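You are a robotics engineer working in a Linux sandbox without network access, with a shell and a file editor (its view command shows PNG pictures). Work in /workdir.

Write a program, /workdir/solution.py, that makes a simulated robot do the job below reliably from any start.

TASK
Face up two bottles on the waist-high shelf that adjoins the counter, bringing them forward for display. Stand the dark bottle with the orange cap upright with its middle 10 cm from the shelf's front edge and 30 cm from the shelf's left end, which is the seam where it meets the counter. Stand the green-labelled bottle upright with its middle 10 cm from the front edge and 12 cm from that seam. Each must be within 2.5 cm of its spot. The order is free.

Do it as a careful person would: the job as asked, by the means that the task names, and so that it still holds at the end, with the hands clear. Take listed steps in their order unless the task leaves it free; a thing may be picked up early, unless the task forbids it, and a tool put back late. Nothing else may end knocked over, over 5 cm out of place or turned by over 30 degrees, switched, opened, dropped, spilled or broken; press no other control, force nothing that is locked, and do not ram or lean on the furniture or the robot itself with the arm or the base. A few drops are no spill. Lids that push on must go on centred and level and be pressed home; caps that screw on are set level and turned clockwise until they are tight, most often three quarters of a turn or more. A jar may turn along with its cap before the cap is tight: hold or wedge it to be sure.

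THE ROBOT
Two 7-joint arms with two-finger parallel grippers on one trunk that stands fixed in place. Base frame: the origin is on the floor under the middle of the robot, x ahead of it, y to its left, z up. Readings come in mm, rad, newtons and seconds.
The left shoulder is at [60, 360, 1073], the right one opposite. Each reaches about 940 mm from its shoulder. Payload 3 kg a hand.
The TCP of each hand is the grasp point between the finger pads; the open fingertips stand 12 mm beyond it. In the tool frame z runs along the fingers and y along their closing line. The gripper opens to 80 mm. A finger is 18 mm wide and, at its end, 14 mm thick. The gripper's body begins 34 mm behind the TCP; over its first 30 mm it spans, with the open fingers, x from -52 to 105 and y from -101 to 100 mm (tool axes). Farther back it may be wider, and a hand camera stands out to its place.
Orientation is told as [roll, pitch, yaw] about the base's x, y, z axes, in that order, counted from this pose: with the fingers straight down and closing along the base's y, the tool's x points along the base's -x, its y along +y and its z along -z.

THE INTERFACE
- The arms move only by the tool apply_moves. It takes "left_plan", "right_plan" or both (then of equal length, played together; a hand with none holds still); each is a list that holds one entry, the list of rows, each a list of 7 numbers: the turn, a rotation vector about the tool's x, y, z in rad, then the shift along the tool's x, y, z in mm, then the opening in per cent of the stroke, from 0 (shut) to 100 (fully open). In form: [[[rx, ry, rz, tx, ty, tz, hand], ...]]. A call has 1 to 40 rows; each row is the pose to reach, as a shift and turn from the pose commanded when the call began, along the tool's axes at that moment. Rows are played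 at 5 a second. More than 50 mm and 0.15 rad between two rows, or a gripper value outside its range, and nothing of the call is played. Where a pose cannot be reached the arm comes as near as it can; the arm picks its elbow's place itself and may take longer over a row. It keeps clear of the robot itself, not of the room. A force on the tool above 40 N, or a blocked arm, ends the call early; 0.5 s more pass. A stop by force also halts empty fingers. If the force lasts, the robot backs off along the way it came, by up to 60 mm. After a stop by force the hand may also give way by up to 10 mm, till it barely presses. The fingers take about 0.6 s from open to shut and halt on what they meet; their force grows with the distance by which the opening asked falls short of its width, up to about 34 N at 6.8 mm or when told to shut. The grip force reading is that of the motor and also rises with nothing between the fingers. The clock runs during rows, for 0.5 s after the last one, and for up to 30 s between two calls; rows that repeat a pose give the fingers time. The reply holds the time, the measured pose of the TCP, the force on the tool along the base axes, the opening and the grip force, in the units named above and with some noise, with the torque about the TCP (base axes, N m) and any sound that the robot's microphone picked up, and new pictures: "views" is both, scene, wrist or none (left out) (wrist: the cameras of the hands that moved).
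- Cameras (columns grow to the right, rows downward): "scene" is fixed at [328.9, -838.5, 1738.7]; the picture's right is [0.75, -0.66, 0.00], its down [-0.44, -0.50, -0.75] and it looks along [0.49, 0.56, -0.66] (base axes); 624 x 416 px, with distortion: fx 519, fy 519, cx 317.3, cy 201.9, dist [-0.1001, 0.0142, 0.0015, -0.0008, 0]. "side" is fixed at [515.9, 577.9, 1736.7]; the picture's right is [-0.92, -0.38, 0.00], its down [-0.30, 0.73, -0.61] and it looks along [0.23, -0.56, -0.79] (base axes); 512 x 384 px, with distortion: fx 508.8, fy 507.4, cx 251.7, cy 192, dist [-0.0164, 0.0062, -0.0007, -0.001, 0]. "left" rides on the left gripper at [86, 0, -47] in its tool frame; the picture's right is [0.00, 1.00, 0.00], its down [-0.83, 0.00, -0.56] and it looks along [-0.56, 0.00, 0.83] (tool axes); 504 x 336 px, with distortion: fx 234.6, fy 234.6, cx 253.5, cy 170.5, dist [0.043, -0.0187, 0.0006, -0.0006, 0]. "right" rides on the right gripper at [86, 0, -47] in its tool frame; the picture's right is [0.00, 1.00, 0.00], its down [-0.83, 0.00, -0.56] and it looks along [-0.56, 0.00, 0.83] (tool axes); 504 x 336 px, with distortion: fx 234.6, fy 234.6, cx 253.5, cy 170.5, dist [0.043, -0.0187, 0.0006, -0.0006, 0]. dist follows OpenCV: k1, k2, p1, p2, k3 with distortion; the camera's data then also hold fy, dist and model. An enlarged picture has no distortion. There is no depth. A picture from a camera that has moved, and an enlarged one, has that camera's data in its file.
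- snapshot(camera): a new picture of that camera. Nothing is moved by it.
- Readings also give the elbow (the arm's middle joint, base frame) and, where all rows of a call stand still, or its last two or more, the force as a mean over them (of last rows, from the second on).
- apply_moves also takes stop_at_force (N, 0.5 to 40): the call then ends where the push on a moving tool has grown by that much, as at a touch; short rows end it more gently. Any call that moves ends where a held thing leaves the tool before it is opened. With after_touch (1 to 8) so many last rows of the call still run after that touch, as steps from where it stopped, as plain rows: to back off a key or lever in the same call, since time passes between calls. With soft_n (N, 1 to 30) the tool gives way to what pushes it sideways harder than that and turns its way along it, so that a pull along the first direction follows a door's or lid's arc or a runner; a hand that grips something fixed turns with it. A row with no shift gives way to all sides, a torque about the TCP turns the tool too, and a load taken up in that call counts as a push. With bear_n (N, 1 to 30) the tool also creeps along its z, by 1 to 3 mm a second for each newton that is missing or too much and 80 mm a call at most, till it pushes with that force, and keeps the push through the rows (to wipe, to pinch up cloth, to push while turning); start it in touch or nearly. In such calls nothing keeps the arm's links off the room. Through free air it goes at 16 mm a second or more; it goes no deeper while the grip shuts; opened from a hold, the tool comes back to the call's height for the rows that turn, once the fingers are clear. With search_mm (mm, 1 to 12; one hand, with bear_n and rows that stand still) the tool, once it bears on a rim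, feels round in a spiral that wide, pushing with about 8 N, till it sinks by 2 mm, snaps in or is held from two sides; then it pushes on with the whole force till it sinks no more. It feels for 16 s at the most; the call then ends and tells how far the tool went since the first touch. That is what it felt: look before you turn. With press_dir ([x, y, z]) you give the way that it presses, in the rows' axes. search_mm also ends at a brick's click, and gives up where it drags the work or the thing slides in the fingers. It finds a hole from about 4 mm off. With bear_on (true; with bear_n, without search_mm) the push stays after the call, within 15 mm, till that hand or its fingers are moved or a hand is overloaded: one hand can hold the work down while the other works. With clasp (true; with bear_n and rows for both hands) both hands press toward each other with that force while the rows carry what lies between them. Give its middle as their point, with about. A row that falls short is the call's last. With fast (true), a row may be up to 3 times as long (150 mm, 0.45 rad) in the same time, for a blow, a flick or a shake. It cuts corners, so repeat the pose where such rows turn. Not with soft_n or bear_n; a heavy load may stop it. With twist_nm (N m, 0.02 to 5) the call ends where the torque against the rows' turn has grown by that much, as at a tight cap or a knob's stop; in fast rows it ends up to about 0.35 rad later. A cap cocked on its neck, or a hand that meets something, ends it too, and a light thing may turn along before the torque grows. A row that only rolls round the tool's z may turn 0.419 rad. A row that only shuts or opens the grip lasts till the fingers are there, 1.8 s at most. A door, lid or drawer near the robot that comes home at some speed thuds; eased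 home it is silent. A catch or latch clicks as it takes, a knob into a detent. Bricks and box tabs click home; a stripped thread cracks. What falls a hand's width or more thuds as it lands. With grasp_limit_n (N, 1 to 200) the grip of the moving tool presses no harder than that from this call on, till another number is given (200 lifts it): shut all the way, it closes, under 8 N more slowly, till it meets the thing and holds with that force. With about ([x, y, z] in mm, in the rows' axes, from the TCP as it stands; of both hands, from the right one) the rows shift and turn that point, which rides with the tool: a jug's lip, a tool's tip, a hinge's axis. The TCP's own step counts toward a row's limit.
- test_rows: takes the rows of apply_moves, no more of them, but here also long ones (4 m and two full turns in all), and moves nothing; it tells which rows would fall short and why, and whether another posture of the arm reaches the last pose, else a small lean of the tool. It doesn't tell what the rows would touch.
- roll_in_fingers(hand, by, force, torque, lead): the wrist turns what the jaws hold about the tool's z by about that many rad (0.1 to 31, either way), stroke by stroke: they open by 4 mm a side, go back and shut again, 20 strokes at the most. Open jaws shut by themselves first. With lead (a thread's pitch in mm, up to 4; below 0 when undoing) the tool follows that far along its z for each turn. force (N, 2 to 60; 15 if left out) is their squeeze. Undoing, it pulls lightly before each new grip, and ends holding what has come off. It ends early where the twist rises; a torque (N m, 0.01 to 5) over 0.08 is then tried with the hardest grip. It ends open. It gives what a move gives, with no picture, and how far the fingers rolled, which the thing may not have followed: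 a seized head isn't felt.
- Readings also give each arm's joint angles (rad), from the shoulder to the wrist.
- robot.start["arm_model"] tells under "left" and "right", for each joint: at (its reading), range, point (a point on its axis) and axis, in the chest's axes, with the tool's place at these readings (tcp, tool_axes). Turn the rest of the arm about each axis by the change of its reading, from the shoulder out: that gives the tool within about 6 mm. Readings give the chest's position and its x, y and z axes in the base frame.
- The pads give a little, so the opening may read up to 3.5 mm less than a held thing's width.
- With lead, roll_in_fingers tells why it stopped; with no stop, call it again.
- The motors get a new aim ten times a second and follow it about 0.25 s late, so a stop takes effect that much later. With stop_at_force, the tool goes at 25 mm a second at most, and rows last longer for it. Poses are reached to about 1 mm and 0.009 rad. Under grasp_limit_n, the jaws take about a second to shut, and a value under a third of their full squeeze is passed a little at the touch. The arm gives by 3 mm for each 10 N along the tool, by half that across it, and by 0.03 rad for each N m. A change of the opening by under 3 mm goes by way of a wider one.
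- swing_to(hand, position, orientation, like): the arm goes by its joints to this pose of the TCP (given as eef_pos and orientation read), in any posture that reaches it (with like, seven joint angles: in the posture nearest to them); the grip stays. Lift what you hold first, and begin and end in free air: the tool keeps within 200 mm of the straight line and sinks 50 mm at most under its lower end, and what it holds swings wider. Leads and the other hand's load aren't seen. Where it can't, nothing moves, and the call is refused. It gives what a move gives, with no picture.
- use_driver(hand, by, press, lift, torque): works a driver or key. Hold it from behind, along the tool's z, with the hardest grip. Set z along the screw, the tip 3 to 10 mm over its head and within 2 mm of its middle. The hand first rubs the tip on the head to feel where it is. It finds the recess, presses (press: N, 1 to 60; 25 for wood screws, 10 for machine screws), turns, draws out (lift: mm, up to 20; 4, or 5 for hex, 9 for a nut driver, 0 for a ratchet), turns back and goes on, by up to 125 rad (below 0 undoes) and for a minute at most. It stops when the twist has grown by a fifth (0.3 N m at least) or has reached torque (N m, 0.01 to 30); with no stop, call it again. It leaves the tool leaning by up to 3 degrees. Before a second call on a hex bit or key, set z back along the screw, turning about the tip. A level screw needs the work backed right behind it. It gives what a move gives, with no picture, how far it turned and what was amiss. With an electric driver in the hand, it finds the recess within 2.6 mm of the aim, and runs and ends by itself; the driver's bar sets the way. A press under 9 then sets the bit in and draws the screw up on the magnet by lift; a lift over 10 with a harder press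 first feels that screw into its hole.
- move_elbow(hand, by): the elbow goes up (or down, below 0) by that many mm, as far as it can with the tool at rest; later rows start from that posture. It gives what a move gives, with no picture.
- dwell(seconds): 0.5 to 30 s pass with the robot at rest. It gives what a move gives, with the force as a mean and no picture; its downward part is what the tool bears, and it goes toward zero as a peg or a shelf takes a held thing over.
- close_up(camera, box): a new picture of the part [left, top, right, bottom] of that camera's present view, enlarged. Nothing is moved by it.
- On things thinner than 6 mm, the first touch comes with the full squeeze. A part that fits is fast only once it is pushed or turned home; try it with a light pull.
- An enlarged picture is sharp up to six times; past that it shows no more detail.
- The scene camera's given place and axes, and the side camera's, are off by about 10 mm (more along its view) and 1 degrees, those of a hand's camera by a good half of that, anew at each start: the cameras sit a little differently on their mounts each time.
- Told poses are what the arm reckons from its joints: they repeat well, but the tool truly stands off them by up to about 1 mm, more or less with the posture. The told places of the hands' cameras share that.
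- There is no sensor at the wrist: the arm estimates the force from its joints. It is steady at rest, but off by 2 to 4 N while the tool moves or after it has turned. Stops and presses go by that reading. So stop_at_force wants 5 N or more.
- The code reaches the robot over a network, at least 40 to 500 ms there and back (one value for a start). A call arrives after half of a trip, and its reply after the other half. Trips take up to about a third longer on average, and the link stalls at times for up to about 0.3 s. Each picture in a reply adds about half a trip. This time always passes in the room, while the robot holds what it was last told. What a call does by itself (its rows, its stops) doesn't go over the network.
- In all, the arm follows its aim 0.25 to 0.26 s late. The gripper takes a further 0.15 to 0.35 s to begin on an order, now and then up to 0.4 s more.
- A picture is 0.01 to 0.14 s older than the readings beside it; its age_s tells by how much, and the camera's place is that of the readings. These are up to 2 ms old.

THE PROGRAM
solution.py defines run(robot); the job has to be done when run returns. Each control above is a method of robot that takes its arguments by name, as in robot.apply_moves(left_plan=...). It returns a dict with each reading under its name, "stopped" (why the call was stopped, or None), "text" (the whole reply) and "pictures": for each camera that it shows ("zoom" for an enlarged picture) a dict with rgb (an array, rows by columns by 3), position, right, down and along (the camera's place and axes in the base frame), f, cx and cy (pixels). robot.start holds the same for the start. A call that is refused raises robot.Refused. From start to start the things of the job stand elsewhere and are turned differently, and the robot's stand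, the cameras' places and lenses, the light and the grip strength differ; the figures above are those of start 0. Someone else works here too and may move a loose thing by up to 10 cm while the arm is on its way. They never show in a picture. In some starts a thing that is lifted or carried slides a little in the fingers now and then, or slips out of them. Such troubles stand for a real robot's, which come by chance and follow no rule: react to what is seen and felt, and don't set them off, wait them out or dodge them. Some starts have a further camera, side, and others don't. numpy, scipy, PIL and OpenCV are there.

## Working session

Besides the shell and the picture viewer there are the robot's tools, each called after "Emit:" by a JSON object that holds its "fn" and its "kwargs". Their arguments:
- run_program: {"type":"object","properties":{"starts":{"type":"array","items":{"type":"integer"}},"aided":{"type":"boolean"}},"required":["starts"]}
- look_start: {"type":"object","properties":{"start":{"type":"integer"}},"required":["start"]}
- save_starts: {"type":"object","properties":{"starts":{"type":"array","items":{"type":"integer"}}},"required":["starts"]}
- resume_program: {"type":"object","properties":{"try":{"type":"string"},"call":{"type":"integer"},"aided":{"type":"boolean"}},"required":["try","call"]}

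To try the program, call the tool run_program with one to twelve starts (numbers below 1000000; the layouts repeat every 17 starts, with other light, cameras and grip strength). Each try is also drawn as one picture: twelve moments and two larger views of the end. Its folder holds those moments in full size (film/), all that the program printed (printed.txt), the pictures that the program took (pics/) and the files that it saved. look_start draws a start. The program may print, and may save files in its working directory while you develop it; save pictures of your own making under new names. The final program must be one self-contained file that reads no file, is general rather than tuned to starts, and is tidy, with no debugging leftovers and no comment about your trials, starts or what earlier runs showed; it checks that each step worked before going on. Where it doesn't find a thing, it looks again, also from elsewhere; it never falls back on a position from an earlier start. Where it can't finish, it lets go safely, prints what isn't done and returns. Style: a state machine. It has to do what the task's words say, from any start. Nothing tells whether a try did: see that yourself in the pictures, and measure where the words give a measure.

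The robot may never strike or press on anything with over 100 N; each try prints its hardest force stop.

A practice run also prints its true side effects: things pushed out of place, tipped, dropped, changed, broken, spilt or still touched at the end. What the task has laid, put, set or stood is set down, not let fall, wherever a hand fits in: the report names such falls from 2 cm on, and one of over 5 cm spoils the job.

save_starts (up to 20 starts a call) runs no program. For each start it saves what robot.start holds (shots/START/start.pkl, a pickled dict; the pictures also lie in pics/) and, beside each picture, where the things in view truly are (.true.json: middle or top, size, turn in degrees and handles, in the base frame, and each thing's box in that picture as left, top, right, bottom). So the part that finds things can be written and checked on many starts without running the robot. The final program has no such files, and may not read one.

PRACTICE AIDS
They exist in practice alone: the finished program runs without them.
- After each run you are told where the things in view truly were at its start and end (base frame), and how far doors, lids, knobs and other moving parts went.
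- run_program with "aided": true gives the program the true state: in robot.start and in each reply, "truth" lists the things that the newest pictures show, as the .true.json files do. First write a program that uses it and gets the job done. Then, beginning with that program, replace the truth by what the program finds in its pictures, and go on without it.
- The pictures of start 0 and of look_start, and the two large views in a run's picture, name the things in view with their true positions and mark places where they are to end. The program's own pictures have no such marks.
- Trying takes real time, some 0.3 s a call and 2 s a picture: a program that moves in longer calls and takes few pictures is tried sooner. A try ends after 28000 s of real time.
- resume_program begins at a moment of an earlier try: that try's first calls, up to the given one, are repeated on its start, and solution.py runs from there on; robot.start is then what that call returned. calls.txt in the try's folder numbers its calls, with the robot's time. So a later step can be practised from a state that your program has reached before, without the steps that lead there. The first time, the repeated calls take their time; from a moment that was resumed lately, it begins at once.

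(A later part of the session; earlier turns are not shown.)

View /workdir/pics/t.png

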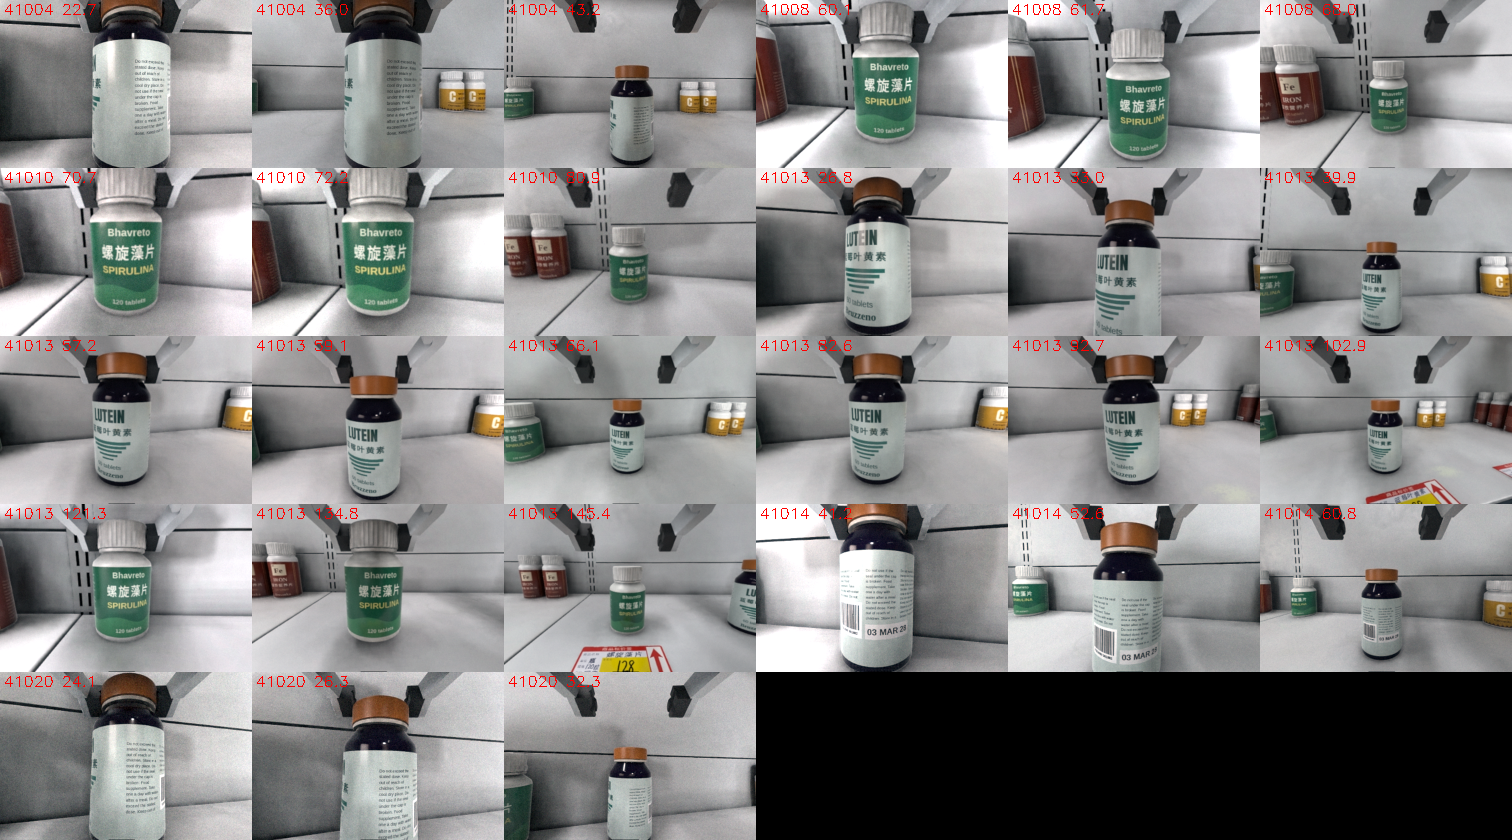

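View /workdir/runs/013_start41020/film.png

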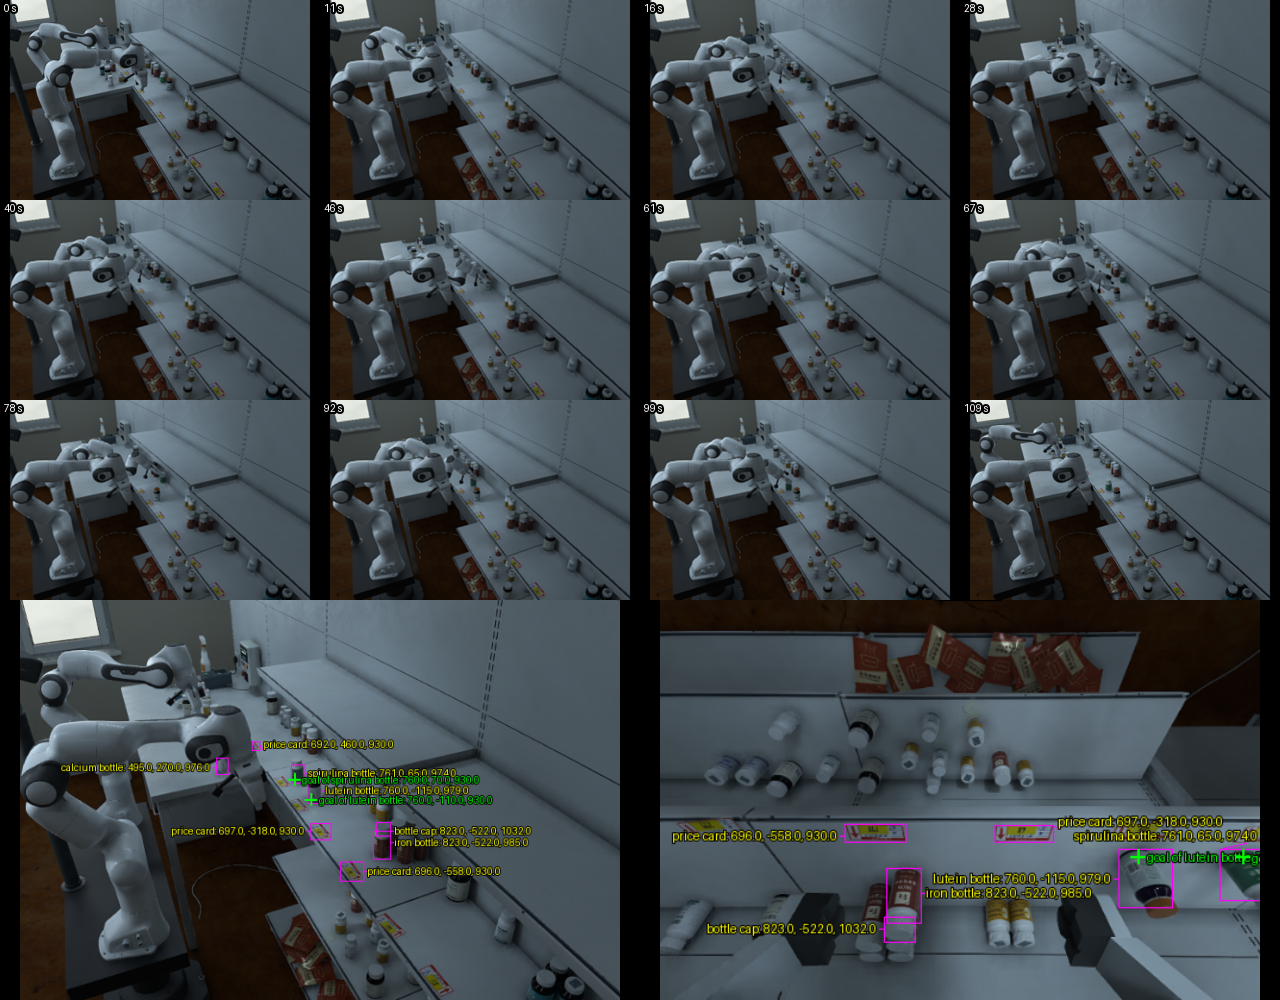

